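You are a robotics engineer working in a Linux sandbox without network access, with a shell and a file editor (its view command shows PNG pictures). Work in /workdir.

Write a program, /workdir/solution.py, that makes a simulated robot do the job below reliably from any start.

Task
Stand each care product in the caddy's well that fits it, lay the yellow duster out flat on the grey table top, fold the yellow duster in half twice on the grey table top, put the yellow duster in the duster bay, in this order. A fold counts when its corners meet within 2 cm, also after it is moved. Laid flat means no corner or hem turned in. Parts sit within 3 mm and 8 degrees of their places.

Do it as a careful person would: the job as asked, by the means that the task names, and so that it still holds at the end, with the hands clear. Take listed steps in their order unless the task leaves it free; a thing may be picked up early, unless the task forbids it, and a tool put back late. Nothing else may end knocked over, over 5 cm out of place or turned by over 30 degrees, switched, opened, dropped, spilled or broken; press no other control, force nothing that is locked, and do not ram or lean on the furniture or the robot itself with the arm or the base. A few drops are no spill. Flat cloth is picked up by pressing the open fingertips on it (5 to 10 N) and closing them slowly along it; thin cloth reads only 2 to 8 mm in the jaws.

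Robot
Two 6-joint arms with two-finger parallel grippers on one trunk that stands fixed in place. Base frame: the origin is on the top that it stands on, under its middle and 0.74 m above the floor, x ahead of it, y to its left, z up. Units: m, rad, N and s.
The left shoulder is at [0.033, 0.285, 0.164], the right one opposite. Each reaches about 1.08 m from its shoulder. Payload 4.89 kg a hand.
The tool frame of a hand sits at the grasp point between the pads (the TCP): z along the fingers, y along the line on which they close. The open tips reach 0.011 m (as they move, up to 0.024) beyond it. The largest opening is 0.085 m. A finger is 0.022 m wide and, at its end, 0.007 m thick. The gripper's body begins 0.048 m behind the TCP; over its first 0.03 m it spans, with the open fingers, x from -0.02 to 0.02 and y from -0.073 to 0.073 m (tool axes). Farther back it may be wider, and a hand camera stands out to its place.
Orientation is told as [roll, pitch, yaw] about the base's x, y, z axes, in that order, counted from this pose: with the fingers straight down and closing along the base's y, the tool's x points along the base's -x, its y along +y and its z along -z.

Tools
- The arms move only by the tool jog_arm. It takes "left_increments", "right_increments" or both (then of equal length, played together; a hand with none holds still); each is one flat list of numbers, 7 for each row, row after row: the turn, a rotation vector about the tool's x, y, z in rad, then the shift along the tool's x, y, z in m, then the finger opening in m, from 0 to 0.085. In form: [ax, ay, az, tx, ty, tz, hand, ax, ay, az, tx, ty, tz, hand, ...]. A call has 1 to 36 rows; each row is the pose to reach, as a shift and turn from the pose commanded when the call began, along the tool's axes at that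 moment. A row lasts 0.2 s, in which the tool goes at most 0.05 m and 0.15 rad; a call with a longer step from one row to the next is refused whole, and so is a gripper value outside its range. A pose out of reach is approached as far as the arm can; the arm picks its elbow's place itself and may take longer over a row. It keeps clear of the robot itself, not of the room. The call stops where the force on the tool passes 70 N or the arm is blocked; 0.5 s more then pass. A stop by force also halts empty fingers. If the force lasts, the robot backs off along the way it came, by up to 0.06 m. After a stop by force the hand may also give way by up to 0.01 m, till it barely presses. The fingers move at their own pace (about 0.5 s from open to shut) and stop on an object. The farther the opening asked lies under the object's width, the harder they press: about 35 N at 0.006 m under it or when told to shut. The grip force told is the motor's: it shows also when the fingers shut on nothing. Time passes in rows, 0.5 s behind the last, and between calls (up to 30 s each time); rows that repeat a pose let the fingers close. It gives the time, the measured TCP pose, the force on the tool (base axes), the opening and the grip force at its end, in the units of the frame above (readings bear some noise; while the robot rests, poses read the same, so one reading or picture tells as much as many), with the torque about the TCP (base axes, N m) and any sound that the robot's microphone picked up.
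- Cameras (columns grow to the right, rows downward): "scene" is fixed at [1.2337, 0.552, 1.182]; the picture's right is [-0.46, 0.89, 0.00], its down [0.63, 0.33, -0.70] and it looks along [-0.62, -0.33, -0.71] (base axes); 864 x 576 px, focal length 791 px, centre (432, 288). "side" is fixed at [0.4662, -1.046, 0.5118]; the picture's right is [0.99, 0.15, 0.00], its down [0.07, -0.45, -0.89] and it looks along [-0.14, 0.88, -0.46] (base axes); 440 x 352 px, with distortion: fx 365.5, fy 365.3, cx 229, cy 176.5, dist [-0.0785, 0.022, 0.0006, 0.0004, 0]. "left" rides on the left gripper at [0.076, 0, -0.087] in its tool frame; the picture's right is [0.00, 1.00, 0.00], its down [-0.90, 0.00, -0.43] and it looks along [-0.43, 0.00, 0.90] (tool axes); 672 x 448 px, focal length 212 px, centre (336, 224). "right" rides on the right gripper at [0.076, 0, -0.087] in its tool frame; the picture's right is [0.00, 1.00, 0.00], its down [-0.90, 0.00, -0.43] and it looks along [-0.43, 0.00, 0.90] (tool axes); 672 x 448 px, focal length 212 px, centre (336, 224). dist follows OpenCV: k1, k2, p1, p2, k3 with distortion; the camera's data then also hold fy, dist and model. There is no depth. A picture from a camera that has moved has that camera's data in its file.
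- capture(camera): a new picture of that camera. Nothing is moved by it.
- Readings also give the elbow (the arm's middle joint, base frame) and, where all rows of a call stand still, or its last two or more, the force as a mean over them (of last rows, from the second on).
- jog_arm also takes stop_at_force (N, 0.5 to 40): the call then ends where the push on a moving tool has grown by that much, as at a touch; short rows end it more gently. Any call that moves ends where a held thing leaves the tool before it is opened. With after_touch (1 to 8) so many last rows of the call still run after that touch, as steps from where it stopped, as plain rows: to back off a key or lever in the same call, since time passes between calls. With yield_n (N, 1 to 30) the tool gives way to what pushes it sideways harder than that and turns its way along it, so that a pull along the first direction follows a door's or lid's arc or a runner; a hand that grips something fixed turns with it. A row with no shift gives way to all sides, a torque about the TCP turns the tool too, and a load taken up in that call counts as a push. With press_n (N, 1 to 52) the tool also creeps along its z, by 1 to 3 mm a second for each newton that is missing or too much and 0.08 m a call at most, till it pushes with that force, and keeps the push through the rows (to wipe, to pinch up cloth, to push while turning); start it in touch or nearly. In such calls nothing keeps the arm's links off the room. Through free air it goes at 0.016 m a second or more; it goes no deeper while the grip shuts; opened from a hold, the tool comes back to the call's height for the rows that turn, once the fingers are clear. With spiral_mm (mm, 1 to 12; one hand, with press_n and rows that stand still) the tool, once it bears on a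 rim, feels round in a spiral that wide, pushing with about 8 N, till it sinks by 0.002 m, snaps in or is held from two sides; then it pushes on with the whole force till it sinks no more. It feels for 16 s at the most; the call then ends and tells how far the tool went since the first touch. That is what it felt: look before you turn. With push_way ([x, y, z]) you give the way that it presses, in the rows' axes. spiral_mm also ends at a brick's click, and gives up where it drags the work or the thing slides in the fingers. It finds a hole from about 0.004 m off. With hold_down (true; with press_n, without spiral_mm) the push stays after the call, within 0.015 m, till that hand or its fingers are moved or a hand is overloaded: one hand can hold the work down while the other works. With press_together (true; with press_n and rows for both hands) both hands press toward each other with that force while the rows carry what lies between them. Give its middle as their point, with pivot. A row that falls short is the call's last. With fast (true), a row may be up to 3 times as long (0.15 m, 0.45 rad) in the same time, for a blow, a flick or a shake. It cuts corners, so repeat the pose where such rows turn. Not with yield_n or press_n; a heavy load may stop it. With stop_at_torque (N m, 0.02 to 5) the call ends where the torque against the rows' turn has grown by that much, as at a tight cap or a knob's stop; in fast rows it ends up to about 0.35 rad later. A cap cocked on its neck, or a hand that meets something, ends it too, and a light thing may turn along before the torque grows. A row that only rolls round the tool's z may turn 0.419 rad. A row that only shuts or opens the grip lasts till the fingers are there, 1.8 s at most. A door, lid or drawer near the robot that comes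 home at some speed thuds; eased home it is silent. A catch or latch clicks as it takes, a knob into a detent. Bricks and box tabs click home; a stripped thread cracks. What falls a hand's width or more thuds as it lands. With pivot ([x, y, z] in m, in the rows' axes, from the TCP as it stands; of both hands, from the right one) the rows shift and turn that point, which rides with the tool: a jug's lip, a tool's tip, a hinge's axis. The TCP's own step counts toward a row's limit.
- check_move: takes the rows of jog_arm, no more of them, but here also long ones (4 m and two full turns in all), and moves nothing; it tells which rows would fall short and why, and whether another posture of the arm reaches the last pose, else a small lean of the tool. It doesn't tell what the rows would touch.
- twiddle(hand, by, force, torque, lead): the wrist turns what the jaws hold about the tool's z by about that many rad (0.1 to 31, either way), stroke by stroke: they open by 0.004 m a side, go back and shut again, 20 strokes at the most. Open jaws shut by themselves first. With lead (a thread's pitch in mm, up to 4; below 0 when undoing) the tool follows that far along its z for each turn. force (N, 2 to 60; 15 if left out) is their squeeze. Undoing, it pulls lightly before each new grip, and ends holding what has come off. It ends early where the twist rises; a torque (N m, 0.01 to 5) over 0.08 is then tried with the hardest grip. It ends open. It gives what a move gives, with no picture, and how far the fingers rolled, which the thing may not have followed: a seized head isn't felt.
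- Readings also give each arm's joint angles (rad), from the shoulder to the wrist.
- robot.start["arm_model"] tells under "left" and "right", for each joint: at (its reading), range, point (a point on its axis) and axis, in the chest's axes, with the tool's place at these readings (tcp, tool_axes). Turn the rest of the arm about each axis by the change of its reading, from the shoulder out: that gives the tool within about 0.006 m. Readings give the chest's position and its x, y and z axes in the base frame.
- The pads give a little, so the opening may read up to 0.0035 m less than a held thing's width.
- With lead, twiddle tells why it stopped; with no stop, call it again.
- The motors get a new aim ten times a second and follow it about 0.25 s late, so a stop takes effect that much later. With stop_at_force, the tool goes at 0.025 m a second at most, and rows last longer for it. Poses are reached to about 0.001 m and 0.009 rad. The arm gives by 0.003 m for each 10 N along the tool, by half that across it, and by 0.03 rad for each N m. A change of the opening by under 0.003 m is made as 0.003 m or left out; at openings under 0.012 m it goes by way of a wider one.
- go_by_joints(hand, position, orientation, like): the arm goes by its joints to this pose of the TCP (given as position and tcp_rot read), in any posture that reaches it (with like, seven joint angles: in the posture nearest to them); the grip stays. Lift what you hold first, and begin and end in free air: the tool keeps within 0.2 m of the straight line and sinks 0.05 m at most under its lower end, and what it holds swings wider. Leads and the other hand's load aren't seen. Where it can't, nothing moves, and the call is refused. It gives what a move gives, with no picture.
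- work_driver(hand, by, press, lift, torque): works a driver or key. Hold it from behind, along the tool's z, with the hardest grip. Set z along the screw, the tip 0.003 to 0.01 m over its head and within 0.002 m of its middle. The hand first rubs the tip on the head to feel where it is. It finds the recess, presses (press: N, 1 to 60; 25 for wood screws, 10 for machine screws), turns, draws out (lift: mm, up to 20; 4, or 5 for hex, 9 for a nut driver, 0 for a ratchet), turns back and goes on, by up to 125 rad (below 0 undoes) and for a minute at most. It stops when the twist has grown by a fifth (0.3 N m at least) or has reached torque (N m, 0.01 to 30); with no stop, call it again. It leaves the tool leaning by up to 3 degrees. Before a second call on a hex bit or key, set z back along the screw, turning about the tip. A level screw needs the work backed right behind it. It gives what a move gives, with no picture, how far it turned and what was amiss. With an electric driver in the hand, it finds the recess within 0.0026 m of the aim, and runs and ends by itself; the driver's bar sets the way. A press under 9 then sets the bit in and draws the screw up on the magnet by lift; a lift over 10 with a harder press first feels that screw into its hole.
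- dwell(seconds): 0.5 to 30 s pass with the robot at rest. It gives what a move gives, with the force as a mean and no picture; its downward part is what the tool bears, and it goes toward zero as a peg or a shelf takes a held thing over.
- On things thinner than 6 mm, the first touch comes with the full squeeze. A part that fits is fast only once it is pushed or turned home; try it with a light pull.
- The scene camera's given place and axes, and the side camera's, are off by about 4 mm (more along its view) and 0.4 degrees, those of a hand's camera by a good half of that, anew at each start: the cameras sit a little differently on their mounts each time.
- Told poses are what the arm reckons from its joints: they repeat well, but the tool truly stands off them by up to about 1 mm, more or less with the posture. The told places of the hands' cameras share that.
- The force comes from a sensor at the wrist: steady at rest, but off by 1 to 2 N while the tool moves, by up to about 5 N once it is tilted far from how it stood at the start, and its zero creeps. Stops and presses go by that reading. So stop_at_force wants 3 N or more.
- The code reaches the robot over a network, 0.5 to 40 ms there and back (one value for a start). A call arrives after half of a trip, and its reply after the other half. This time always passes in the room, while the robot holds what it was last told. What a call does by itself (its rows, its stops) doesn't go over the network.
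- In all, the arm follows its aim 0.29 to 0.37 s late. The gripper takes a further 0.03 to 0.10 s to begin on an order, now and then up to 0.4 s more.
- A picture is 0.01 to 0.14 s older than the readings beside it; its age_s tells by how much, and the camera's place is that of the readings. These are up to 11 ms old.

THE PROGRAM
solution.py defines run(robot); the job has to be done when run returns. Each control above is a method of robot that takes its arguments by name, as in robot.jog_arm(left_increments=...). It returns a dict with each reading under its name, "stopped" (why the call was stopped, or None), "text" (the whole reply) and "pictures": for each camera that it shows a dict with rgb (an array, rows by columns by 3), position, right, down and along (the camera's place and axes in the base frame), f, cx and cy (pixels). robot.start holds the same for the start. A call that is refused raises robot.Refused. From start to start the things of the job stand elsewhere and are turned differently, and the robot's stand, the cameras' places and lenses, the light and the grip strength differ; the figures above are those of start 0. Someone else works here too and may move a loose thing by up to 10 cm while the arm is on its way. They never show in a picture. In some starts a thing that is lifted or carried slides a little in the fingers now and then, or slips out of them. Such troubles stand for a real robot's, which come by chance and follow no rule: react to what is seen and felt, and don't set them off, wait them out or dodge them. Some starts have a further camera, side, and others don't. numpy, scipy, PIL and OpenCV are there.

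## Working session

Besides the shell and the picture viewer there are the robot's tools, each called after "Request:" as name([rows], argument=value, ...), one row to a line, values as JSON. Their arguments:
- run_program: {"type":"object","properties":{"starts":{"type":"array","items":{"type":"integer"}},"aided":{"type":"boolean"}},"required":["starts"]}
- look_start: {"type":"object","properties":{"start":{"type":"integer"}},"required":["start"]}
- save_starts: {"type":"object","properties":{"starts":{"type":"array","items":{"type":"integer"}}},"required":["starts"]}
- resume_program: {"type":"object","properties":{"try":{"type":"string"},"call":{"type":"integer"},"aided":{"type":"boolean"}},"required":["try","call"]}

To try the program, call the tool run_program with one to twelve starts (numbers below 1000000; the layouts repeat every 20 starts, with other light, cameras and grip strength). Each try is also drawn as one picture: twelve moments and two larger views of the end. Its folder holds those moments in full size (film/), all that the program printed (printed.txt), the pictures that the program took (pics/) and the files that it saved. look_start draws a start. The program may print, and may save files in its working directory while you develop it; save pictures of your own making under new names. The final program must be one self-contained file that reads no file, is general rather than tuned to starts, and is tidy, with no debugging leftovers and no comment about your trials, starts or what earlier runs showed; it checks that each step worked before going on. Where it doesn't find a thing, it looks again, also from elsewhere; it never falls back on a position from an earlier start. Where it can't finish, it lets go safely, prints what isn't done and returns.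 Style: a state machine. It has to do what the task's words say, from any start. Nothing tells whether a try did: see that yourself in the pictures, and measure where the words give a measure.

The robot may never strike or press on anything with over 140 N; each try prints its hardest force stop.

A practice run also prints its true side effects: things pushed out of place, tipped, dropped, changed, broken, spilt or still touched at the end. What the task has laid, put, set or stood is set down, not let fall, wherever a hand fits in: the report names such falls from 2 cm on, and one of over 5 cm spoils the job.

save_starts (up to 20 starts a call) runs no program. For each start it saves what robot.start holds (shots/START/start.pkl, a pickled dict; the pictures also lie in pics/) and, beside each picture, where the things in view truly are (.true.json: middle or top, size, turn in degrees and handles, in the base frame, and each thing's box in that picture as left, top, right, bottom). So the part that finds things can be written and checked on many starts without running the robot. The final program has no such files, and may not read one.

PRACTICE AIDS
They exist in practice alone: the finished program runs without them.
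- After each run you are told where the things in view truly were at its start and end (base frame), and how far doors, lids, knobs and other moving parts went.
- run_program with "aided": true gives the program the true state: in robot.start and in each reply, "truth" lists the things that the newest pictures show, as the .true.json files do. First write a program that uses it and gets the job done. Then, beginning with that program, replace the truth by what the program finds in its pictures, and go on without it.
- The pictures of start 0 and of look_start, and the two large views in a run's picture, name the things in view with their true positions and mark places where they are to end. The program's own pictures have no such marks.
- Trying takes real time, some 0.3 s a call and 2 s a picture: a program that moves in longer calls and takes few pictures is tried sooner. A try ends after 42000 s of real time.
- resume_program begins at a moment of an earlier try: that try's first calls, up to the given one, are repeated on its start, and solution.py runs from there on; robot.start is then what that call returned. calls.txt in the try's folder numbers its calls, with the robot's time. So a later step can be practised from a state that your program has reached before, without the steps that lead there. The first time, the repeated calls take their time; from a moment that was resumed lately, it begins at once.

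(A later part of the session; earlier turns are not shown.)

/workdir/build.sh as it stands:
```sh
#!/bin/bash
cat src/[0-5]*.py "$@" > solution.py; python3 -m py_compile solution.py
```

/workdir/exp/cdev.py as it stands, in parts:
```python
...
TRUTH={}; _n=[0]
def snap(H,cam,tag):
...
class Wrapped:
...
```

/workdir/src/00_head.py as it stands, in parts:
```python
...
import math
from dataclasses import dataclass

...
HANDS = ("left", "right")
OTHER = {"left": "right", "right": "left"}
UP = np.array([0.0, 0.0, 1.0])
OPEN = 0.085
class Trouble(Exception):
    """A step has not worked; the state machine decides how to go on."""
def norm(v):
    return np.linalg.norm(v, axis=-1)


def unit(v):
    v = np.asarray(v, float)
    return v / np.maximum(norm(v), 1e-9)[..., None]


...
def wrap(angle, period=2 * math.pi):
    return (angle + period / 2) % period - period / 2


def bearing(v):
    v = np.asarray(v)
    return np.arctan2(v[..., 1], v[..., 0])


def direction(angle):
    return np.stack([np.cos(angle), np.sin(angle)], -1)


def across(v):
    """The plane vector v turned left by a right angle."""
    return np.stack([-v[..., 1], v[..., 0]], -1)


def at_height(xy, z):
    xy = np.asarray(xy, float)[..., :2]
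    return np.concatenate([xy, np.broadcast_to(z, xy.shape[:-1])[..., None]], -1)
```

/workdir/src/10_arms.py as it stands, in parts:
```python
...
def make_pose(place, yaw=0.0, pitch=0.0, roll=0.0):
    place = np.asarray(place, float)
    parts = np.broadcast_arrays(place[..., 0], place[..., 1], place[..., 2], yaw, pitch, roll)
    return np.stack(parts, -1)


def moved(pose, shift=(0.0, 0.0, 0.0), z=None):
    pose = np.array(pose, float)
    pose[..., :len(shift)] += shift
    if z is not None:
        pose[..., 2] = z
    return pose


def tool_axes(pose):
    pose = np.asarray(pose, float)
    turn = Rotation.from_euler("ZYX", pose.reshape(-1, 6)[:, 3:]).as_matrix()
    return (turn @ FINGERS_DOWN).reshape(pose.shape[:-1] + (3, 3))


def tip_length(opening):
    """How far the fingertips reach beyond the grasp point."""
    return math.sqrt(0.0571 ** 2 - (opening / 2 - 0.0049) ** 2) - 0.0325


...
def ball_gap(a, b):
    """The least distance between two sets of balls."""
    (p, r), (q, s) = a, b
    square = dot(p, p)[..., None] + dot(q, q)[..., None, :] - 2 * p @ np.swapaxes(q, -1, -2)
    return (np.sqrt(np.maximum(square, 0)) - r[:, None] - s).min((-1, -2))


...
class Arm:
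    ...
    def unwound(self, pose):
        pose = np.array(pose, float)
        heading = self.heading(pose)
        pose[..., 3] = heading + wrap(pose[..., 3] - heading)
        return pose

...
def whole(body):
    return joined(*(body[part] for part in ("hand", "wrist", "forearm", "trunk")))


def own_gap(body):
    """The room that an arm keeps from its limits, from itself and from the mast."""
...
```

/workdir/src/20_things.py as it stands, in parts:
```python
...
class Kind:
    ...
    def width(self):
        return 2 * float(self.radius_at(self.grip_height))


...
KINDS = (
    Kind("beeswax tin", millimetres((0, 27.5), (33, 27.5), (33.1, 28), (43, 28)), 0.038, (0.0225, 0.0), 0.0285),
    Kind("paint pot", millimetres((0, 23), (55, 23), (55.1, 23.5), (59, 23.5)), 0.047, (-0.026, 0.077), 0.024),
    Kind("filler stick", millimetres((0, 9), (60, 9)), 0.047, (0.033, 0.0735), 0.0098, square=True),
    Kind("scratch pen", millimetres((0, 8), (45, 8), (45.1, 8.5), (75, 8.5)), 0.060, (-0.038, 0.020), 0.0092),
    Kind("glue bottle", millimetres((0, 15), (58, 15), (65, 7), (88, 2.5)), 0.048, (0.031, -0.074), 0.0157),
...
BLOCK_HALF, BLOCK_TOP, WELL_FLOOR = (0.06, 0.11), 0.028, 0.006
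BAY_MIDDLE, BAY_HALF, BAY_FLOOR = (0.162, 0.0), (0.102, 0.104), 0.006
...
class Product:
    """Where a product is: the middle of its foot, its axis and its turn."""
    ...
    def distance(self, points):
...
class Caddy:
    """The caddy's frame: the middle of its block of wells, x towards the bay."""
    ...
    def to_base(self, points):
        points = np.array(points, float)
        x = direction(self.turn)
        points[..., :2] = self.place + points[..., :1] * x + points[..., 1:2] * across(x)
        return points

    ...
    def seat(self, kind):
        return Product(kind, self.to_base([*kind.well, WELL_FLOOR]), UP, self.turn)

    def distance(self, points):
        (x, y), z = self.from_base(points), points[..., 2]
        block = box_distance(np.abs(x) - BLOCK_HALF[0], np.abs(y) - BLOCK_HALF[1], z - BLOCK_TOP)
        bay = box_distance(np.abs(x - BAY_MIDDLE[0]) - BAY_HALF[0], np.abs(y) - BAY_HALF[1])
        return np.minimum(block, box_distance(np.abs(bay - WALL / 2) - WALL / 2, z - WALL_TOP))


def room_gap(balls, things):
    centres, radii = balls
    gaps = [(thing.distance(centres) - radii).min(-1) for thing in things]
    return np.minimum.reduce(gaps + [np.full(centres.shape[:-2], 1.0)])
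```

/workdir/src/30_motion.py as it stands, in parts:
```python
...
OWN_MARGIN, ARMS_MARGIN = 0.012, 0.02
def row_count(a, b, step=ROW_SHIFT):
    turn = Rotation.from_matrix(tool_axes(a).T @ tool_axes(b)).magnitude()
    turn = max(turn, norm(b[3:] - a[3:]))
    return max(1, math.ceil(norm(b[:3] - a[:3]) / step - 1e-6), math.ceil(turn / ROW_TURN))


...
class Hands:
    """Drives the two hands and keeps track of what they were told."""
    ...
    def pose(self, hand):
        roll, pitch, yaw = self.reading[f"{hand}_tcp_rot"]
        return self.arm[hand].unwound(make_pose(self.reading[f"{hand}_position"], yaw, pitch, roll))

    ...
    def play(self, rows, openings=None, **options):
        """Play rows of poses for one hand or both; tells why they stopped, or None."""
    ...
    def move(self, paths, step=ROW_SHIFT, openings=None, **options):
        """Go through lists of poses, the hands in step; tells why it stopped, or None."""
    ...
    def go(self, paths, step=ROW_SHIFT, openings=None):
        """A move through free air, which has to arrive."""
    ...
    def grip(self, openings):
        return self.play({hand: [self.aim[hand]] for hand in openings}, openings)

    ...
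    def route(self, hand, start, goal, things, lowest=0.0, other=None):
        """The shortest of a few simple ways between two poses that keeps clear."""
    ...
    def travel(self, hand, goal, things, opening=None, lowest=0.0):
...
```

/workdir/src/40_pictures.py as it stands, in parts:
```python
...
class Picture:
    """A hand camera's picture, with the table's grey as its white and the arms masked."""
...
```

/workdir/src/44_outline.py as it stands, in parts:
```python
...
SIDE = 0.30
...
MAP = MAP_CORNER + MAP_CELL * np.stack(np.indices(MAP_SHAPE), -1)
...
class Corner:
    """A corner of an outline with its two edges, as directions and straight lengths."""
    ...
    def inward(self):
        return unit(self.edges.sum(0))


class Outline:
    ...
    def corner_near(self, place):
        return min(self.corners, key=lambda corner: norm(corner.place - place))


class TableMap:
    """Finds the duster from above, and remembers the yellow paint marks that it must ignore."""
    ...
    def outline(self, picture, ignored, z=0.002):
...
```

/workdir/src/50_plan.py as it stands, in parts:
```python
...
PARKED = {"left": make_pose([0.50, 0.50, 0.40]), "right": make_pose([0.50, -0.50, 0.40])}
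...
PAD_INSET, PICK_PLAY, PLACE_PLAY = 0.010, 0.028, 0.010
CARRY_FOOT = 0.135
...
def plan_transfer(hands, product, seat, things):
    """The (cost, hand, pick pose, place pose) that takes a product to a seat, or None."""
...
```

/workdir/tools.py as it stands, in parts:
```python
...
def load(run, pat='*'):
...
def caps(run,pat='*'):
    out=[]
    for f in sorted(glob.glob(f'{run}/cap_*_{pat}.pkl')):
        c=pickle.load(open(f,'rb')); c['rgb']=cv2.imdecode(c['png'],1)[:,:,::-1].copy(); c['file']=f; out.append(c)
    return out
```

View /workdir/v/g.png

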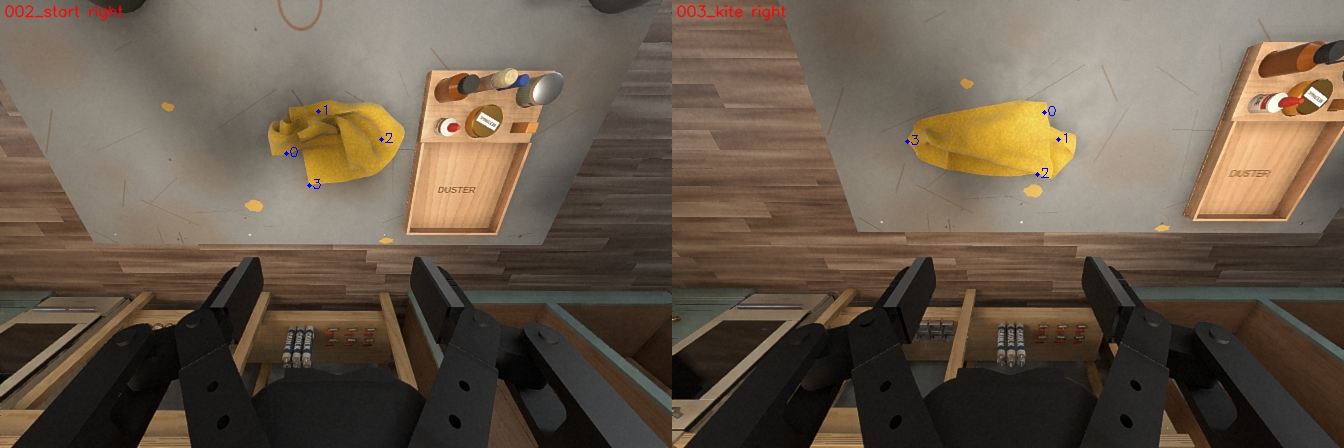

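```bash
cd /workdir && cat > src/55_pinch.py <<'E'
# ---------------------------------------------------------------- carrying cloth

PINCH_OPENING, PINCH_FORCE, HOVER = 0.035, 7.0, 0.07
TIP = tip_length(0.0)
CLOTH_IN_JAWS = 0.0007


@dataclass
class Pinch:
    """Cloth is swept along the line `inward` against a finger that stands at `place`.

    The way lists the fingertips' stations as (x, y, z, turn). The turn counts from
    the pinch. The hand leans sideways by `lean`, so that both tips stay level.
    """
    place: np.ndarray
    inward: np.ndarray
    lean: float = 0.0
    opening: float = PINCH_OPENING
    way: np.ndarray = None

    def poses(self, arm, flipped):
        """The hand's poses: above the cloth, on it, closed, and along the way."""
        first = self.place - self.inward * self.opening / 2
        stations = np.vstack([[*first, HOVER, 0], [*first, 0, 0], [*self.place, 0, 0], self.way])
        side = 1 if flipped else -1
        poses = make_pose(stations[:, :3], bearing(self.inward) + side * math.pi / 2 + stations[:, 3], side * self.lean)
        poses[:, :3] -= TIP * tool_axes(poses)[..., 2]
        poses[:, 3] += arm.unwound(poses[0])[3] - poses[0, 3]
        return poses


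def turned(v, angle):
    return v * math.cos(angle) + across(v) * math.sin(angle)


def with_way(pinches, stations, stretch=0.0):
    """The pinches, led as one rigid pair whose middle passes these (x, y, z, turn)."""
    middle = np.mean([pinch.place for pinch in pinches], 0)
    led = []
    for pinch in pinches:
        offset = pinch.place - middle + unit(pinch.place - middle) * stretch / 2
        way = [[*(turned(offset, turn) + (x, y)), z, turn] for x, y, z, turn in stations]
        led.append(replace(pinch, way=np.array(way)))
    return led


def plan_pinches(hands, pinches, things):
    """The (cost, {hand: (pinch, poses)}) that carries out these pinches best, or None."""
    options = {}
    for hand, index, flipped in itertools.product(HANDS, range(len(pinches)), (False, True)):
        poses = pinches[index].poses(hands.arm[hand], flipped)
        body = hands.arm[hand].body(np.linspace(poses[:-1], poses[1:], 3, axis=1)[:, 1:], pinches[index].opening)
        balls = whole(body)
        gap = np.minimum(own_gap(body) - OWN_MARGIN, room_gap(balls, things)).min()
        if gap > 0:
            cost = 0.2 * np.abs(poses[:, 3]).mean() + norm(poses[:, :2] - hands.arm[hand].foot[:2]).mean()
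            options[hand, index, flipped] = (cost, gap, balls, poses)
    plans = []
    for keys in itertools.combinations(options, len(pinches)):
        if len({key[0] for key in keys}) == len({key[1] for key in keys}) == len(pinches):
            costs, gaps, balls, poses = zip(*(options[key] for key in keys))
            idle = OTHER[keys[0][0]]
            other = balls[1] if len(keys) > 1 else whole(hands.body(idle, PARKED[idle]))
            gap = min(*gaps, ball_gap(balls[0], other).min() - ARMS_MARGIN)
            if gap > 0:
                plan = {key[0]: (pinches[key[1]], way) for key, way in zip(keys, poses)}
                plans.append((sum(costs) + 100 * max(0.015 - gap, 0), plan))
    return min(plans, key=lambda plan: plan[0], default=None)


E
sed -i 's/from dataclasses import dataclass/from dataclasses import dataclass, replace/' src/00_head.py
cat > exp/c2.py <<'E'
V=dict(w=.035,rows=8,style='perp',fold2='one',carry='mid',shake=False,brush=False,kite='hem',arc=.8,edge=.005,wait=False)
def setup(robot):
    global H,TM
    H=Hands(Wrapped(robot)); TM=TableMap()
    for t in robot.start.get('truth') or []: TRUTH[t['name']]=t
    if 'grey table top' not in TRUTH: snap(H,'scene','scene')
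    room(TRUTH['grey table top']['top'])
def room(top):
    global cad,things,ymid,right_side,front
    cad=Caddy(np.array(top[:2])+[0.03,0.33],0.0)
    things=[cad]+[cad.seat(k) for k in KINDS]
    right_side=cad.place[1]-.11; front=cad.place[0]+.27; ymid=min(0,right_side-.22)
def both(goals,openings=None):
    goals={h:H.arm[h].unwound(g) for h,g in goals.items()}
    n=max(row_count(H.aim[h],g,.02) for h,g in goals.items())
    L={h:np.linspace(H.aim[h],goals.get(h,H.aim[h]),n+1) for h in HANDS}
    if min(H.gap(h,L[h],H.opening[h],things,L[OTHER[h]]).min() for h in HANDS)>0: return H.go(goals,openings=openings)
    log(H,'one by one')
    order=sorted(goals,key=lambda h:H.route(h,H.aim[h],goals[h],things) is None)
    if H.route(order[0],H.aim[order[0]],goals[order[0]],things) is None:
        for h in sorted(HANDS,key=lambda h:H.route(h,H.aim[h],PARKED[h],things) is None): H.travel(h,PARKED[h],things)
    for h in order: H.travel(h,goals[h],things,(openings or {}).get(h))
def look(tag,at,z=.40):
    both({'right':make_pose([max(at[0]+.01,.34),at[1]-.05,z]),'left':make_pose([.42,max(at[1]+.33,.25),.40])},{h:OPEN for h in HANDS})
    snap(H,'left',tag+' L')
    p=snap(H,'right',tag); P=Picture(p,p['arms'])
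    o=TM.outline(P,cad.distance(at_height(MAP,0.02))<.012)
    if o: log(H,'outline area %.3f cut %.2f'%(o.area/SIDE**2,o.cut),box(o)[1].round(3),[(k.place.round(3).tolist(),round(math.degrees(k.angle)),k.lengths.round(2).tolist()) for k in o.corners])
    return o
def box(o):
    r=cv2.minAreaRect(np.float32(o.points)); b=np.array(cv2.boxPoints(r),float)
    if across(b[1]-b[0])@(b[2]-b[1])<0: b=b[::-1]
    return b,np.array(r[1])
def shots(plan,tag):
    for h in plan: snap(H,h,tag)
def choose(options,tag):
    t=time.time(); best=None
    for c,p in sorted(options,key=lambda o:o[0]):
        if best and c+.5>best[0]-len(p)*.45: break
        pl=plan_pinches(H,p,things)
        if pl and (not best or pl[0]+c<best[0]): best=(pl[0]+c,pl[1],c)
    if not best: raise Trouble('no plan '+tag)
    log(H,'plan',tag,best[0],best[2],time.time()-t,{h:(p[0].place.round(3).tolist(),p[1][[2,-1]].round(3).tolist()) for h,p in best[1].items()})
    return best[1]
def take(plan,tag):
    op={h:p[0].opening for h,p in plan.items()}
    both({h:plan[h][1][0] if h in plan else PARKED[h] for h in HANDS},op); shots(plan,tag+' hover')
    H.go({h:moved(p[1][1],(0,0,.005+.005*abs(p[0].lean))) for h,p in plan.items()})
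    n=V['rows']; t0=H.reading['time']
    s=H.play({h:np.array([moved(H.aim[h],(p[1][2]-p[1][1])[:3]*f) for f in np.r_[0,np.linspace(0,1,n+1),1]]) for h,p in plan.items()},{h:np.r_[op[h],np.linspace(op[h],0,n+1),0] for h in plan},press_n=PINCH_FORCE)
    log(H,'pinched',tag,H.reading['time']-t0,s,[(H.width(h),H.reading[h+'_gripper_force'],(H.pose(h)-plan[h][1][2])[:3].round(4).tolist(),H.reading[h+'_wrist_force']) for h in plan])
    shots(plan,tag+' pinched')
def carry(plan,a,b,tag,step=.03):
    s=H.move({h:p[1][3:][a:b] for h,p in plan.items()},step)
    log(H,'carried',tag,s,[(H.width(h),H.reading[h+'_gripper_force'],H.reading[h+'_wrist_force'],(H.pose(h)-H.aim[h])[:3].round(4).tolist()) for h in plan])
    shots(plan,tag); snap(H,'scene',tag)
def release(plan,tag,w=.04):
    H.grip({h:w for h in plan}); shots(plan,tag+' open')
    H.go({h:moved(H.aim[h],(0,0,.07)) for h in plan}); shots(plan,tag+' up')
    return np.mean([H.aim[h][:2] for h in plan],0)
def cornerness(k): return min(k.lengths.min(),.06)+.2*min(k.lengths.max(),.12)-.15*abs(k.angle-math.pi/2)
def lay(pinches,body,heading,end,run,depth,floor=0.0,stretch=0.0,limit=9,brush=False):
    m=np.mean([p.place for p in pinches],0); t=wrap(bearing(heading)-bearing(-body)); t=np.clip(t,-limit,limit); s=end-run*heading; top=floor+depth+.05
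    S=[[*m,.09,0],[*(m+s)/2,(top+.09)/2+.04,t/2],[*s,top,t]]
    if brush: S+=[[*(s+.02*heading),floor+depth,t],[*(s+.10*heading),floor+depth-.04,t]]
    S+=[[*end,floor+.004,t]]
    return abs(t),with_way(pinches,S,stretch)
def tip_pinch(place,inward): return Pinch(place+(V['w']+V['edge'])*inward,inward,opening=V['w'])
def hang_options(k):
    p=tip_pinch(k.place,k.inward); O=[]
    for x in (front-.17,front-.13):
        for y0 in (right_side-.09,right_side-.14):
            t,P=lay([p],k.inward,np.array([0,-1.]),np.array([x,y0-.50]),.50,.44,limit=1.6,brush=V['brush']); O.append((len(O)*.2,P))
    return O
def hang(k):
    plan=choose(hang_options(k),'hang'); take(plan,'hang'); carry(plan,0,3,'hang hanging',.045)
    if V['shake']:
        H.play({h:np.array([moved(H.aim[h],(0,0,d)) for d in (.07,0,.07,0,0,0,0)]) for h in plan},fast=True); snap(H,'scene','shaken')
    carry(plan,3,None,'hang laid'); a=release(plan,'hang')
    return a+(0,.17),a
def pair_options(pinches,body,depth,flip=False):
    O=[]
    for i,y in enumerate((ymid,ymid-.04,ymid+.03,ymid-.09,ymid-.14)):
        for j,near in enumerate((.16,.19,.22)):
            for sgn in (-1,1):
                far=front-(.01 if sgn<0 else .05)
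                for b in ((body,-body) if flip else (body,)):
                    t,P=lay(pinches,b,np.array([sgn,0.]),np.array([near if sgn<0 else far,y]),far-near,depth,stretch=.003,brush=V['brush'])
                    if t<2.1: O.append((.3*i+.5*j+.5*t+.1*(sgn>0),P))
    return O
def two(pinches,body,depth,tag,flip=False):
    plan=choose(pair_options(pinches,body,depth,flip),tag); take(plan,tag)
    carry(plan,0,3,tag+' hanging',.04); carry(plan,3,None,tag+' laid'); m=release(plan,tag)
    return np.array([front-.2,m[1]]),None
def kite(o,tip):
    A=o.points[np.argmin(norm(o.points-tip-.03*unit(tip-o.middle)))]; d=norm(o.points-A); axis=unit(o.middle-A)
    C=o.corner_near(o.points[d.argmax()]); j=np.argmax(C.lengths)
    log(H,'kite',A,d.max(),C)
    if V['kite']=='hem' and d.max()>.385 and abs(C.angle-math.pi/2)<.3 and C.lengths[j]>.07:
        n=unit(C.inward-(C.inward@C.edges[j])*C.edges[j]); P=tip_pinch(C.place+min(C.lengths[j]-.02,.10)*C.edges[j],n)
    else:
        side=np.where(d>min(.29,d.max()-.03),np.abs((o.points-A)@across(axis)),-1); i=side.argmax(); q=o.points[i]
        near=MAP[(norm(MAP-q)<.05)]; near=near[::7]; inside=np.array([cv2.pointPolygonTest(np.float32(o.points),tuple(map(float,x)),False)>0 for x in near])
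        P=tip_pinch(q,unit(near[inside].mean(0)-q))
    a=tip_pinch(A,axis)
    return two([a,P],across(a.place-P.place),.28,'kite',True)
def hems(o):
    R=[]
    for a,b in itertools.permutations(o.corners,2):
        u=unit(b.place-a.place); L=norm(b.place-a.place)
        out=-((o.points-a.place)@across(u)).min()
        e=sorted(abs(k.angle-math.pi/2) for k in (a,b))
        R.append((abs(L-SIDE+.005)/.015+e[0]/.15+e[1]/.5+max(out-.004,0)/.01+(np.arccos(np.clip(a.edges[0]@u,-1,1))+np.arccos(np.clip(-b.edges[1]@u,-1,1)))/.3,a,b))
    return min(R,key=lambda r:r[0]) if R else (99,None,None)
def corner_pinch(place,along,body,diag,lean=0.0):
    if diag is not None: return tip_pinch(place,diag)
    return replace(tip_pinch(place+.017*along,body),lean=lean)
def spread(A,B):
    u=unit(B.place-A.place); body=across(u)
    P=[corner_pinch(k.place,s*u,body,k.inward if V['style']=='diag' or k.angle<1.2 else None) for k,s in ((A,1),(B,-1))]
    return two(P,body,SIDE-.03,'spread')
def flat(o):
    b,size=box(o); miss=max(norm(o.points-c).min() for c in b)
    log(H,'flat?',size,o.area/size.prod(),miss)
    return size.min()>SIDE-.015 and o.area>.955*size.prod() and miss<.014
def fold_options(b,edges,hands2,style):
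    O=[]
    for i in edges:
        a0,a1,c1,c0=np.roll(b,-i,0); u=unit(a1-a0); body=across(u); depth=(c0+c1-a0-a1)@body/2
        leans=(0.0,) if norm(a1-a0)>.2 or not hands2 else (.25,.4)
        for lean in leans:
            if hands2: P=[corner_pinch(k,s*u,body,unit(body+s*u) if style=='diag' else None,s*lean) for k,s in ((a0,1),(a1,-1))]
            else: P=[tip_pinch((a0+a1)/2,body)]
            m=np.mean([p.place for p in P],0); r=depth/2-(m-a0)@body
            S=[[*(m+body*r*(1-math.cos(t))),.002+.006*t/math.pi+V['arc']*r*math.sin(t),0] for t in np.linspace(0,math.pi,9)[1:]]
            O.append((lean,with_way(P,S)))
    return O
def fold(b,edges,hands2,style,tag):
    plan=choose(fold_options(b,edges,hands2,style),tag); take(plan,tag)
    carry(plan,0,4,tag+' mid'); carry(plan,4,None,tag+' laid',.02); release(plan,tag)
    return unit(np.sum([p[0].inward for p in plan.values()],0))
def stow_options(b,d1,d2):
    m=b.mean(0); K=b[np.argmax(b@(d1+d2))]; M=b[np.argmax(b@(d2-d1))]; O=[]; bay=cad.to_base([*BAY_MIDDLE,0])[:2]
    n=unit(across(M-K)); n=n*np.sign(n@(m-K))
    for k in range(4):
        hd=direction(cad.turn+k*math.pi/2+(math.pi/4 if V['carry']=='K' else 0))
        for lean in ((.25,.4) if V['carry']=='two' else (0,)):
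            if V['carry']=='K': body=unit(m-K); P=[tip_pinch(K,body)]; run=.19
            elif V['carry']=='mid': body=n; P=[tip_pinch((K+M)/2,n)]; run=.135
            else:
                body=n; u=unit(M-K); s0=np.sign(across(u)@n); P=[corner_pinch(k_,s*u,n,None,s*s0*lean) for k_,s in ((K,1),(M,-1))]; run=.135
            off=(m-np.mean([p.place for p in P],0))@body
            t,Q=lay(P,body,hd,bay+hd*off,run,run-.01,floor=BAY_FLOOR+.003)
            for q in Q: q.way[0,2]=run; q.way[1,2]=q.way[2,2]=run+.08
            O.append((.3*t+lean+.5*(1-hd[0]),Q))
    return O
def errors(tag):
    c=np.array(TRUTH['yellow duster']['own_corners']); D=norm(c[:,None]-c)
    log(H,'RESULT',tag,'pairs',np.sort(D[np.triu_indices(4,1)]).round(3),'open',TRUTH['yellow duster']['lies_open'],'top',TRUTH['yellow duster']['top_z'])
def cloth(at=None,tip=None):
    at=np.array([.35,right_side-.2]) if at is None else at
    for n in range(6):
        o=look('look',at); errors('look%d'%n)
        if flat(o): break
        c,A,B=hems(o); log(H,'hem',c)
        if c<4: at,tip=spread(A,B)
        elif tip is not None and norm(o.points-tip).max()>.28: at,tip=kite(o,tip)
        else: at,tip=hang(max(o.corners,key=cornerness))
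    else: look('look',at); errors('last'); return
    folds(o)
def folds(o):
    d1=fold(box(o)[0],range(4),True,V['style'],'fold1')
    o=look('half',o.middle+d1*.07,.30); errors('fold1'); b=box(o)[0]
    d2=fold(b,[i for i in range(4) if norm(b[i]-b[(i+1)%4])<.22],V['fold2']=='two','perp','fold2')
    o=look('quarter',o.middle+d2*.07,.25); errors('fold2')
    plan=choose(stow_options(box(o)[0],d1,d2),'stow'); take(plan,'stow')
    carry(plan,0,3,'stow hanging',.04); carry(plan,3,None,'stow laid',.02); release(plan,'stow')
    both({'left':make_pose([front-.09,cad.place[1],.25]),'right':PARKED['right']},{h:OPEN for h in HANDS}); snap(H,'left','end'); errors('stowed')
NAMES={'beeswax tin':'beeswax tin','paint pot':'touch-up paint pot','filler stick':'wax filler stick','scratch pen':'scratch pen','glue bottle':'glue bottle','oil bottle':'oak oil bottle','wax brush':'wax brush'}
def true_product(k):
    t=TRUTH[NAMES[k.name]]
    return Product(k,at_height(t['centre'],t['foot_top_z'][0]),UP,math.radians(t['yaw']))
def products():
    th=lambda *ex:[cad]+[true_product(k) for k in KINDS if k not in ex and NAMES[k.name] in TRUTH]
    H.go({'right':np.array((.52,-.28,.26,0,.1,0)),'left':PARKED['left']}); snap(H,'right','survey')
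    H.go({'right':np.array((.36,-.28,.26,0,.45,0))}); snap(H,'right','survey')
    for k in KINDS:
      for attempt in range(3):
        try:
            P=true_product(k)
            if TRUTH[NAMES[k.name]]['tilt']>10: log(H,'tipped',k.name); break
            pl=plan_transfer(H,P,cad.seat(k),th(k))
            if not pl: log(H,'no plan',k.name); break
            c,hand,a,b=pl
            if norm(H.aim[OTHER[hand]]-PARKED[OTHER[hand]])>.01: H.travel(OTHER[hand],PARKED[OTHER[hand]],th())
            H.travel(hand,moved(a,(0,0,k.height-k.grip_height+.035)),th(),min(OPEN,k.width+PICK_PLAY)); snap(H,hand,'p hover '+k.name)
            if norm(true_product(k).foot-P.foot)>.004: continue
            H.go({hand:a},.03); H.grip({hand:k.width-.005})
            up=moved(a,(0,0,CARRY_FOOT)); top=moved(b,(0,0,BLOCK_TOP-WELL_FLOOR+.008))
            way=H.route(hand,up,moved(b,(0,0,CARRY_FOOT-.006)),th(k),a[2]+CARRY_FOOT-.007)
            if way is None: raise Trouble('no way')
            H.go({hand:[up]+way+[top]}); e=H.pose(hand)-top; snap(H,hand,'p above '+k.name)
            t=true_product(k).foot-cad.seat(k).foot; fix=np.r_[-t[:2],0] if norm(t[:2])>.0012 else np.zeros(3)
            s=H.move({hand:[moved(H.aim[hand],fix+(0,0,-.002)),moved(moved(H.aim[hand],fix),z=b[2]-.003-(t[2]-.030))]},stop_at_force=8); log(H,'insert',k.name,hand,e[:3],t,bool(s),(H.pose(hand)-b)[:3])
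            if H.pose(hand)[2]-b[2]+(t[2]-.030)>.017:
                H.play({hand:[H.aim[hand]]*2},press_n=8,spiral_mm=4,push_way=(tool_axes(H.aim[hand]).T@-UP).tolist()); log(H,'spiral',(H.pose(hand)-b)[:3])
            H.grip({hand:k.width+PLACE_PLAY}); H.go({hand:moved(H.aim[hand],(0,0,.11))}); snap(H,hand,'p left '+k.name)
            break
        except Trouble as e:
            log(H,'TROUBLE',k.name,e); H.grip({hand:OPEN}); H.move({hand:moved(H.aim[hand],z=.25)}); snap(H,hand,'p trouble '+k.name); snap(H,'scene','p trouble')
    log(H,'PRODUCTS DONE')
E
cat > exp/t_cloth.py <<'E'
import glob,pickle,time,os
os.chdir('/workdir')
exec(''.join(open(f).read() for f in sorted(glob.glob('src/[0-5]*.py')))+open('exp/c2.py').read())
def log(H,*a): print(*[np.round(x,2) if isinstance(x,float) else x for x in a[:5]])
class R: pass
for s,top in ((6,(.25,-.1)),(0,(.25,.05)),(11,(.2,0)),(9,(.25,.1))):
    r=R(); r.start=pickle.load(open(f'shots/{s}/start.pkl','rb')); H=Hands(r); room(top); print('====',top)
    def T(o,tag):
        try: return choose(o,tag)
        except Trouble as e: print('   FAIL',e)
    for a in (0,2.3,4): T(hang_options(Corner(np.array([.43,right_side-.22]),direction(np.array([a-.78,a+.78])),np.ones(2))),'hang')
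    y=right_side-.59
    a=tip_pinch(np.array([.38,y-.02]),np.array([0,1.]))
    for sx in (-1,1):
        P=tip_pinch(np.array([.38+sx*.06,y+.33]),unit([-sx,-1.])); T(pair_options([a,P],across(a.place-P.place),.28,True),'kite')
    for ang in (0,.6,1.57,2.5,3.14):
        body=direction(ang); u=-across(body); m=np.array([.33,ymid])-body*.12
        T(pair_options([corner_pinch(m-s*u*.15,s*u,body,None) for s in (1,-1)],body,.27),'spread %.1f'%ang)
    for x in (.27,.38):
        b=np.array([x,ymid])+.15*np.array([[-1,-1],[1,-1],[1,1],[-1,1]])
        for st in ('perp','diag'):
            p=T(fold_options(b,range(4),True,st),'fold1 '+st)
        d1=unit(np.sum([q[0].inward for q in p.values()],0)); m=b.mean(0); b=b+np.maximum(0,-(b-m)@d1)[:,None]*d1
        for h2 in (True,False): p=T(fold_options(b,[i for i in range(4) if norm(b[i]-b[(i+1)%4])<.22],h2,'perp'),'fold2 %s'%h2)
        d2=unit(np.sum([q[0].inward for q in p.values()],0)); m=b.mean(0); b=b+np.maximum(0,-(b-m)@d2)[:,None]*d2
        for V['carry'] in ('K','mid','two'): T(stow_options(b,d1,d2),'stow '+V['carry'])
E
python3 exp/t_cloth.py 2>&1 | awk '{printf "%s; ", $0} /====/{print ""}' | sed 's/plan //g'
```

```text
==== (0.25, -0.1); 
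hang 0.7 0.0 0.02; hang 0.57 0.0 0.02; hang 0.83 0.0 0.02; kite 1.21 0.16 0.07; kite 1.23 0.16 0.06; spread 0.0 2.66 1.1 0.32; spread 0.6 2.84 1.4 0.27; spread 1.6 2.03 0.89 0.07; spread 2.5 1.76 0.42 0.04; spread 3.1 1.61 0.1 0.04;    FAIL no fold1 perp;    FAIL no fold1 diag; Traceback (most recent call last):;   File "/workdir/exp/t_cloth.py", line 23, in <module>;     d1=unit(np.sum([q[0].inward for q in p.values()],0)); m=b.mean(0); b=b+np.maximum(0,-(b-m)@d1)[:,None]*d1;                                          ^^^^^^^^; AttributeError: 'NoneType' object has no attribute 'values'; 
```

```bash
cd /workdir && python3 - <<'E'
s=open('exp/c2.py').read()
s=s.replace("""        for j,near in enumerate((.16,.19,.22)):
            for sgn in (-1,1):
                far=front-(.01 if sgn<0 else .05)
""","""        for j,run in enumerate((.35,.32,.29)):
            for sgn in (-1,1):
""").replace("np.array([near if sgn<0 else far,y]),far-near,depth","np.array([front-.30 if sgn<0 else front-.055,y]),run,depth")
open('exp/c2.py','w').write(s)
s=open('exp/t_cloth.py').read().replace("for x in (.27,.38):","for x in (top[0]+.115,top[0]+.135):")
open('exp/t_cloth.py','w').write(s)
E
python3 exp/t_cloth.py 2>&1 | awk '{printf "%s; ", $0} /====/{print ""}' | sed 's/plan //g'
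```

```text
==== (0.25, -0.1); 
hang 0.7 0.0 0.02; hang 0.57 0.0 0.02; hang 0.83 0.0 0.02; kite 1.19 0.06 0.03; kite 1.22 0.06 0.03; spread 0.0 1.6 0.0 0.04; spread 0.6 2.53 0.3 0.17; spread 1.6 2.02 0.89 0.07; spread 2.5 1.76 0.42 0.04; spread 3.1 1.6 0.1 0.04; fold1 perp 1.05 0.0 0.06; fold1 diag 1.22 0.0 0.11; fold2 True 2.32 0.25 0.21; fold2 False 0.38 0.0 0.03; stow K 1.18 0.62 0.02; stow mid 1.02 0.47 0.02; stow two 2.08 0.87 0.11; fold1 perp 1.07 0.0 0.05; fold1 diag 1.38 0.0 0.05;    FAIL no fold2 True; fold2 False 0.85 0.0 0.03; stow K 1.19 0.62 0.02; stow mid 1.66 0.94 0.02;    FAIL no stow two; ==== (0.25, 0.05); 
hang 0.75 0.0 0.02; hang 0.61 0.0 0.02; hang 0.8 0.0 0.02; kite 1.12 0.06 0.04; kite 1.15 0.06 0.04; spread 0.0 1.42 0.0 0.04; spread 0.6 1.61 0.3 0.04; spread 1.6 2.03 0.79 0.04; spread 2.5 1.75 0.42 0.04; spread 3.1 1.59 0.1 0.04; fold1 perp 1.06 0.0 0.06; fold1 diag 1.37 0.0 0.06; fold2 True 1.8 0.25 0.23; fold2 False 0.79 0.0 0.03; stow K 1.1 0.62 0.02; stow mid 1.58 0.94 0.02; stow two 2.85 1.25 0.27; fold1 perp 1.08 0.0 0.06; fold1 diag 1.4 0.0 0.05; fold2 True 1.83 0.25 0.24; fold2 False 0.81 0.0 0.03; stow K 1.11 0.62 0.02; stow mid 1.59 0.94 0.02; stow two 2.86 1.25 0.36; ==== (0.2, 0); 
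hang 0.75 0.0 0.02; hang 0.63 0.0 0.02; hang 0.82 0.0 0.02; kite 1.11 0.06 0.04; kite 1.14 0.06 0.04; spread 0.0 1.4 0.0 0.04; spread 0.6 1.89 0.6 0.07; spread 1.6 2.01 0.89 0.07; spread 2.5 1.73 0.42 0.04; spread 3.1 1.57 0.1 0.04; fold1 perp 1.01 0.0 0.06; fold1 diag 1.32 0.0 0.06;    FAIL no fold2 True; fold2 False 0.76 0.0 0.03; stow K 1.08 0.62 0.02; stow mid 1.55 0.94 0.02;    FAIL no stow two; fold1 perp 1.03 0.0 0.06; fold1 diag 1.34 0.0 0.05;    FAIL no fold2 True; fold2 False 0.78 0.0 0.03; stow K 1.08 0.62 0.02; stow mid 1.56 0.94 0.02;    FAIL no stow two; ==== (0.25, 0.1); 
hang 0.72 0.0 0.02; hang 0.58 0.0 0.02; hang 0.76 0.0 0.02; kite 1.1 0.06 0.03; kite 1.13 0.06 0.04; spread 0.0 1.42 0.0 0.04; spread 0.6 1.61 0.3 0.04; spread 1.6 2.03 0.79 0.03; spread 2.5 1.75 0.42 0.04; spread 3.1 1.59 0.1 0.04; fold1 perp 1.06 0.0 0.06; fold1 diag 1.37 0.0 0.05; fold2 True 1.8 0.25 0.22; fold2 False 0.79 0.0 0.03; stow K 1.1 0.62 0.02; stow mid 1.58 0.94 0.02; stow two 4.1 1.25 0.27; fold1 perp 1.08 0.0 0.06; fold1 diag 1.4 0.0 0.05; fold2 True 1.83 0.25 0.23; fold2 False 0.81 0.0 0.03; stow K 1.1 0.62 0.02; stow mid 1.58 0.94 0.02; stow two 3.57 1.4 0.26; 
```

```bash
cd /workdir && python3 - <<'E'
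s=open('exp/c2.py').read()
s=s.replace("else (.25,.4)\n","else (.25,.4,.6)\n").replace("((.25,.4) if V","((.25,.4,.6) if V")
s=s.replace("""    d2=fold(b,[i for i in range(4) if norm(b[i]-b[(i+1)%4])<.22],V['fold2']=='two','perp','fold2')
""","""    ed=[i for i in range(4) if norm(b[i]-b[(i+1)%4])<.22]
    if V['fold2']=='two' and not any(plan_pinches(H,p,things) for c,p in fold_options(b,ed,True,'perp')): V['fold2']='one'; log(H,'fallback one')
    d2=fold(b,ed,V['fold2']=='two','perp','fold2')
""").replace("""    plan=choose(stow_options(box(o)[0],d1,d2),'stow')""","""    if V['carry']=='two' and not any(plan_pinches(H,p,things) for c,p in stow_options(box(o)[0],d1,d2)): V['carry']='K'; log(H,'fallback K')
    plan=choose(stow_options(box(o)[0],d1,d2),'stow')""")
open('exp/c2.py','w').write(s)
E
cat > exp/m2.py <<'E'
VARS={0:dict(),1:dict(style='diag',fold2='two',carry='K',shake=True),2:dict(w=.025,carry='K',brush=True,kite='shoulder'),3:dict(w=.045,style='diag',shake=True,brush=True,fold2='two',carry='two'),
4:dict(rows=5,kite='shoulder',shake=True,carry='K',arc=.95),6:dict(shake=True,brush=True,edge=-.004),8:dict(style='diag',brush=True,edge=.012),10:dict(fold2='two',carry='two',rows=12,kite='shoulder'),
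12:dict(w=.03,edge=-.004,style='diag',carry='K',shake=True),13:dict(edge=.012,w=.025,fold2='two',arc=.65),16:dict(brush=True,carry='K',w=.045,edge=-.008),17:dict(shake=True,kite='shoulder',arc=.95,w=.03)}
def run(robot):
    V.update(VARS[int(re.findall(r'start(\d+)',os.getcwd())[-1])]); setup(robot); log(H,V)
    try: products(); cloth()
    except Exception as e:
        import traceback; log(H,traceback.format_exc()); print(repr(e)[:200])
E
./build.sh exp/cdev.py exp/c2.py exp/m2.py
cat > /tmp/a.py <<'E'
import glob,pickle,tools,os
os.chdir('/workdir')
exec(''.join(open(f).read() for f in sorted(glob.glob('src/[0-5]*.py')))+open('exp/c2.py').read())
def log(H,*a): print(*a[:6])
class R: pass
r=R(); r.start=pickle.load(open(f'shots/6/start.pkl','rb')); H=Hands(r); room((.25,-.1))
two=lambda p,b,d,t,f=False: print(p)
for c in tools.caps('runs/006_start6')[1:]:
    o=TableMap().outline(Picture(c,c['arms']),cad.distance(at_height(MAP,0.02))<.012)
    print(flat(o),hems(o)[0]); kite(o,np.array([.38,-.51]))
E
python3 /tmp/a.py
```

```text
flat? [0.16812396 0.28758076] 0.7317853915380608 0.07237236040662513
False 12.708973766213099
kite [ 0.36133399 -0.19349371] 0.28787006941055054 Corner(place=array([0.31973648, 0.09580403]), edges=array([[-0.62393316, -0.78147771],
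       [ 0.94437677, -0.3288655 ]]), lengths=array([0.08943496, 0.07175847]))
[Pinch(place=array([ 0.35638337, -0.15380125]), inward=array([-0.12376567,  0.99231147]), lean=0.0, opening=0.035, way=None), Pinch(place=array([0.36052216, 0.03310754]), inward=array([-0.66125323, -0.75016276]), lean=0.0, opening=0.035, way=None)]
flat? [0.35890386 0.15121117] 0.7645069380863034 0.0574107914465652
False 7.001630260212325
kite [ 0.37834075 -0.52646937] 0.359323539908004 Corner(place=array([ 0.4087009 , -0.16893646]), edges=array([[-0.99993855,  0.01108623],
       [ 0.75425387, -0.65658289]]), lengths=array([0.04551657, 0.06563244]))
[Pinch(place=array([ 0.3793563 , -0.48648226]), inward=array([0.02538869, 0.99967766]), lean=0.0, opening=0.035, way=None), Pinch(place=array([ 0.33960647, -0.2641466 ]), inward=array([ 0.83908781, -0.543996  ]), lean=0.0, opening=0.035, way=None)]
```

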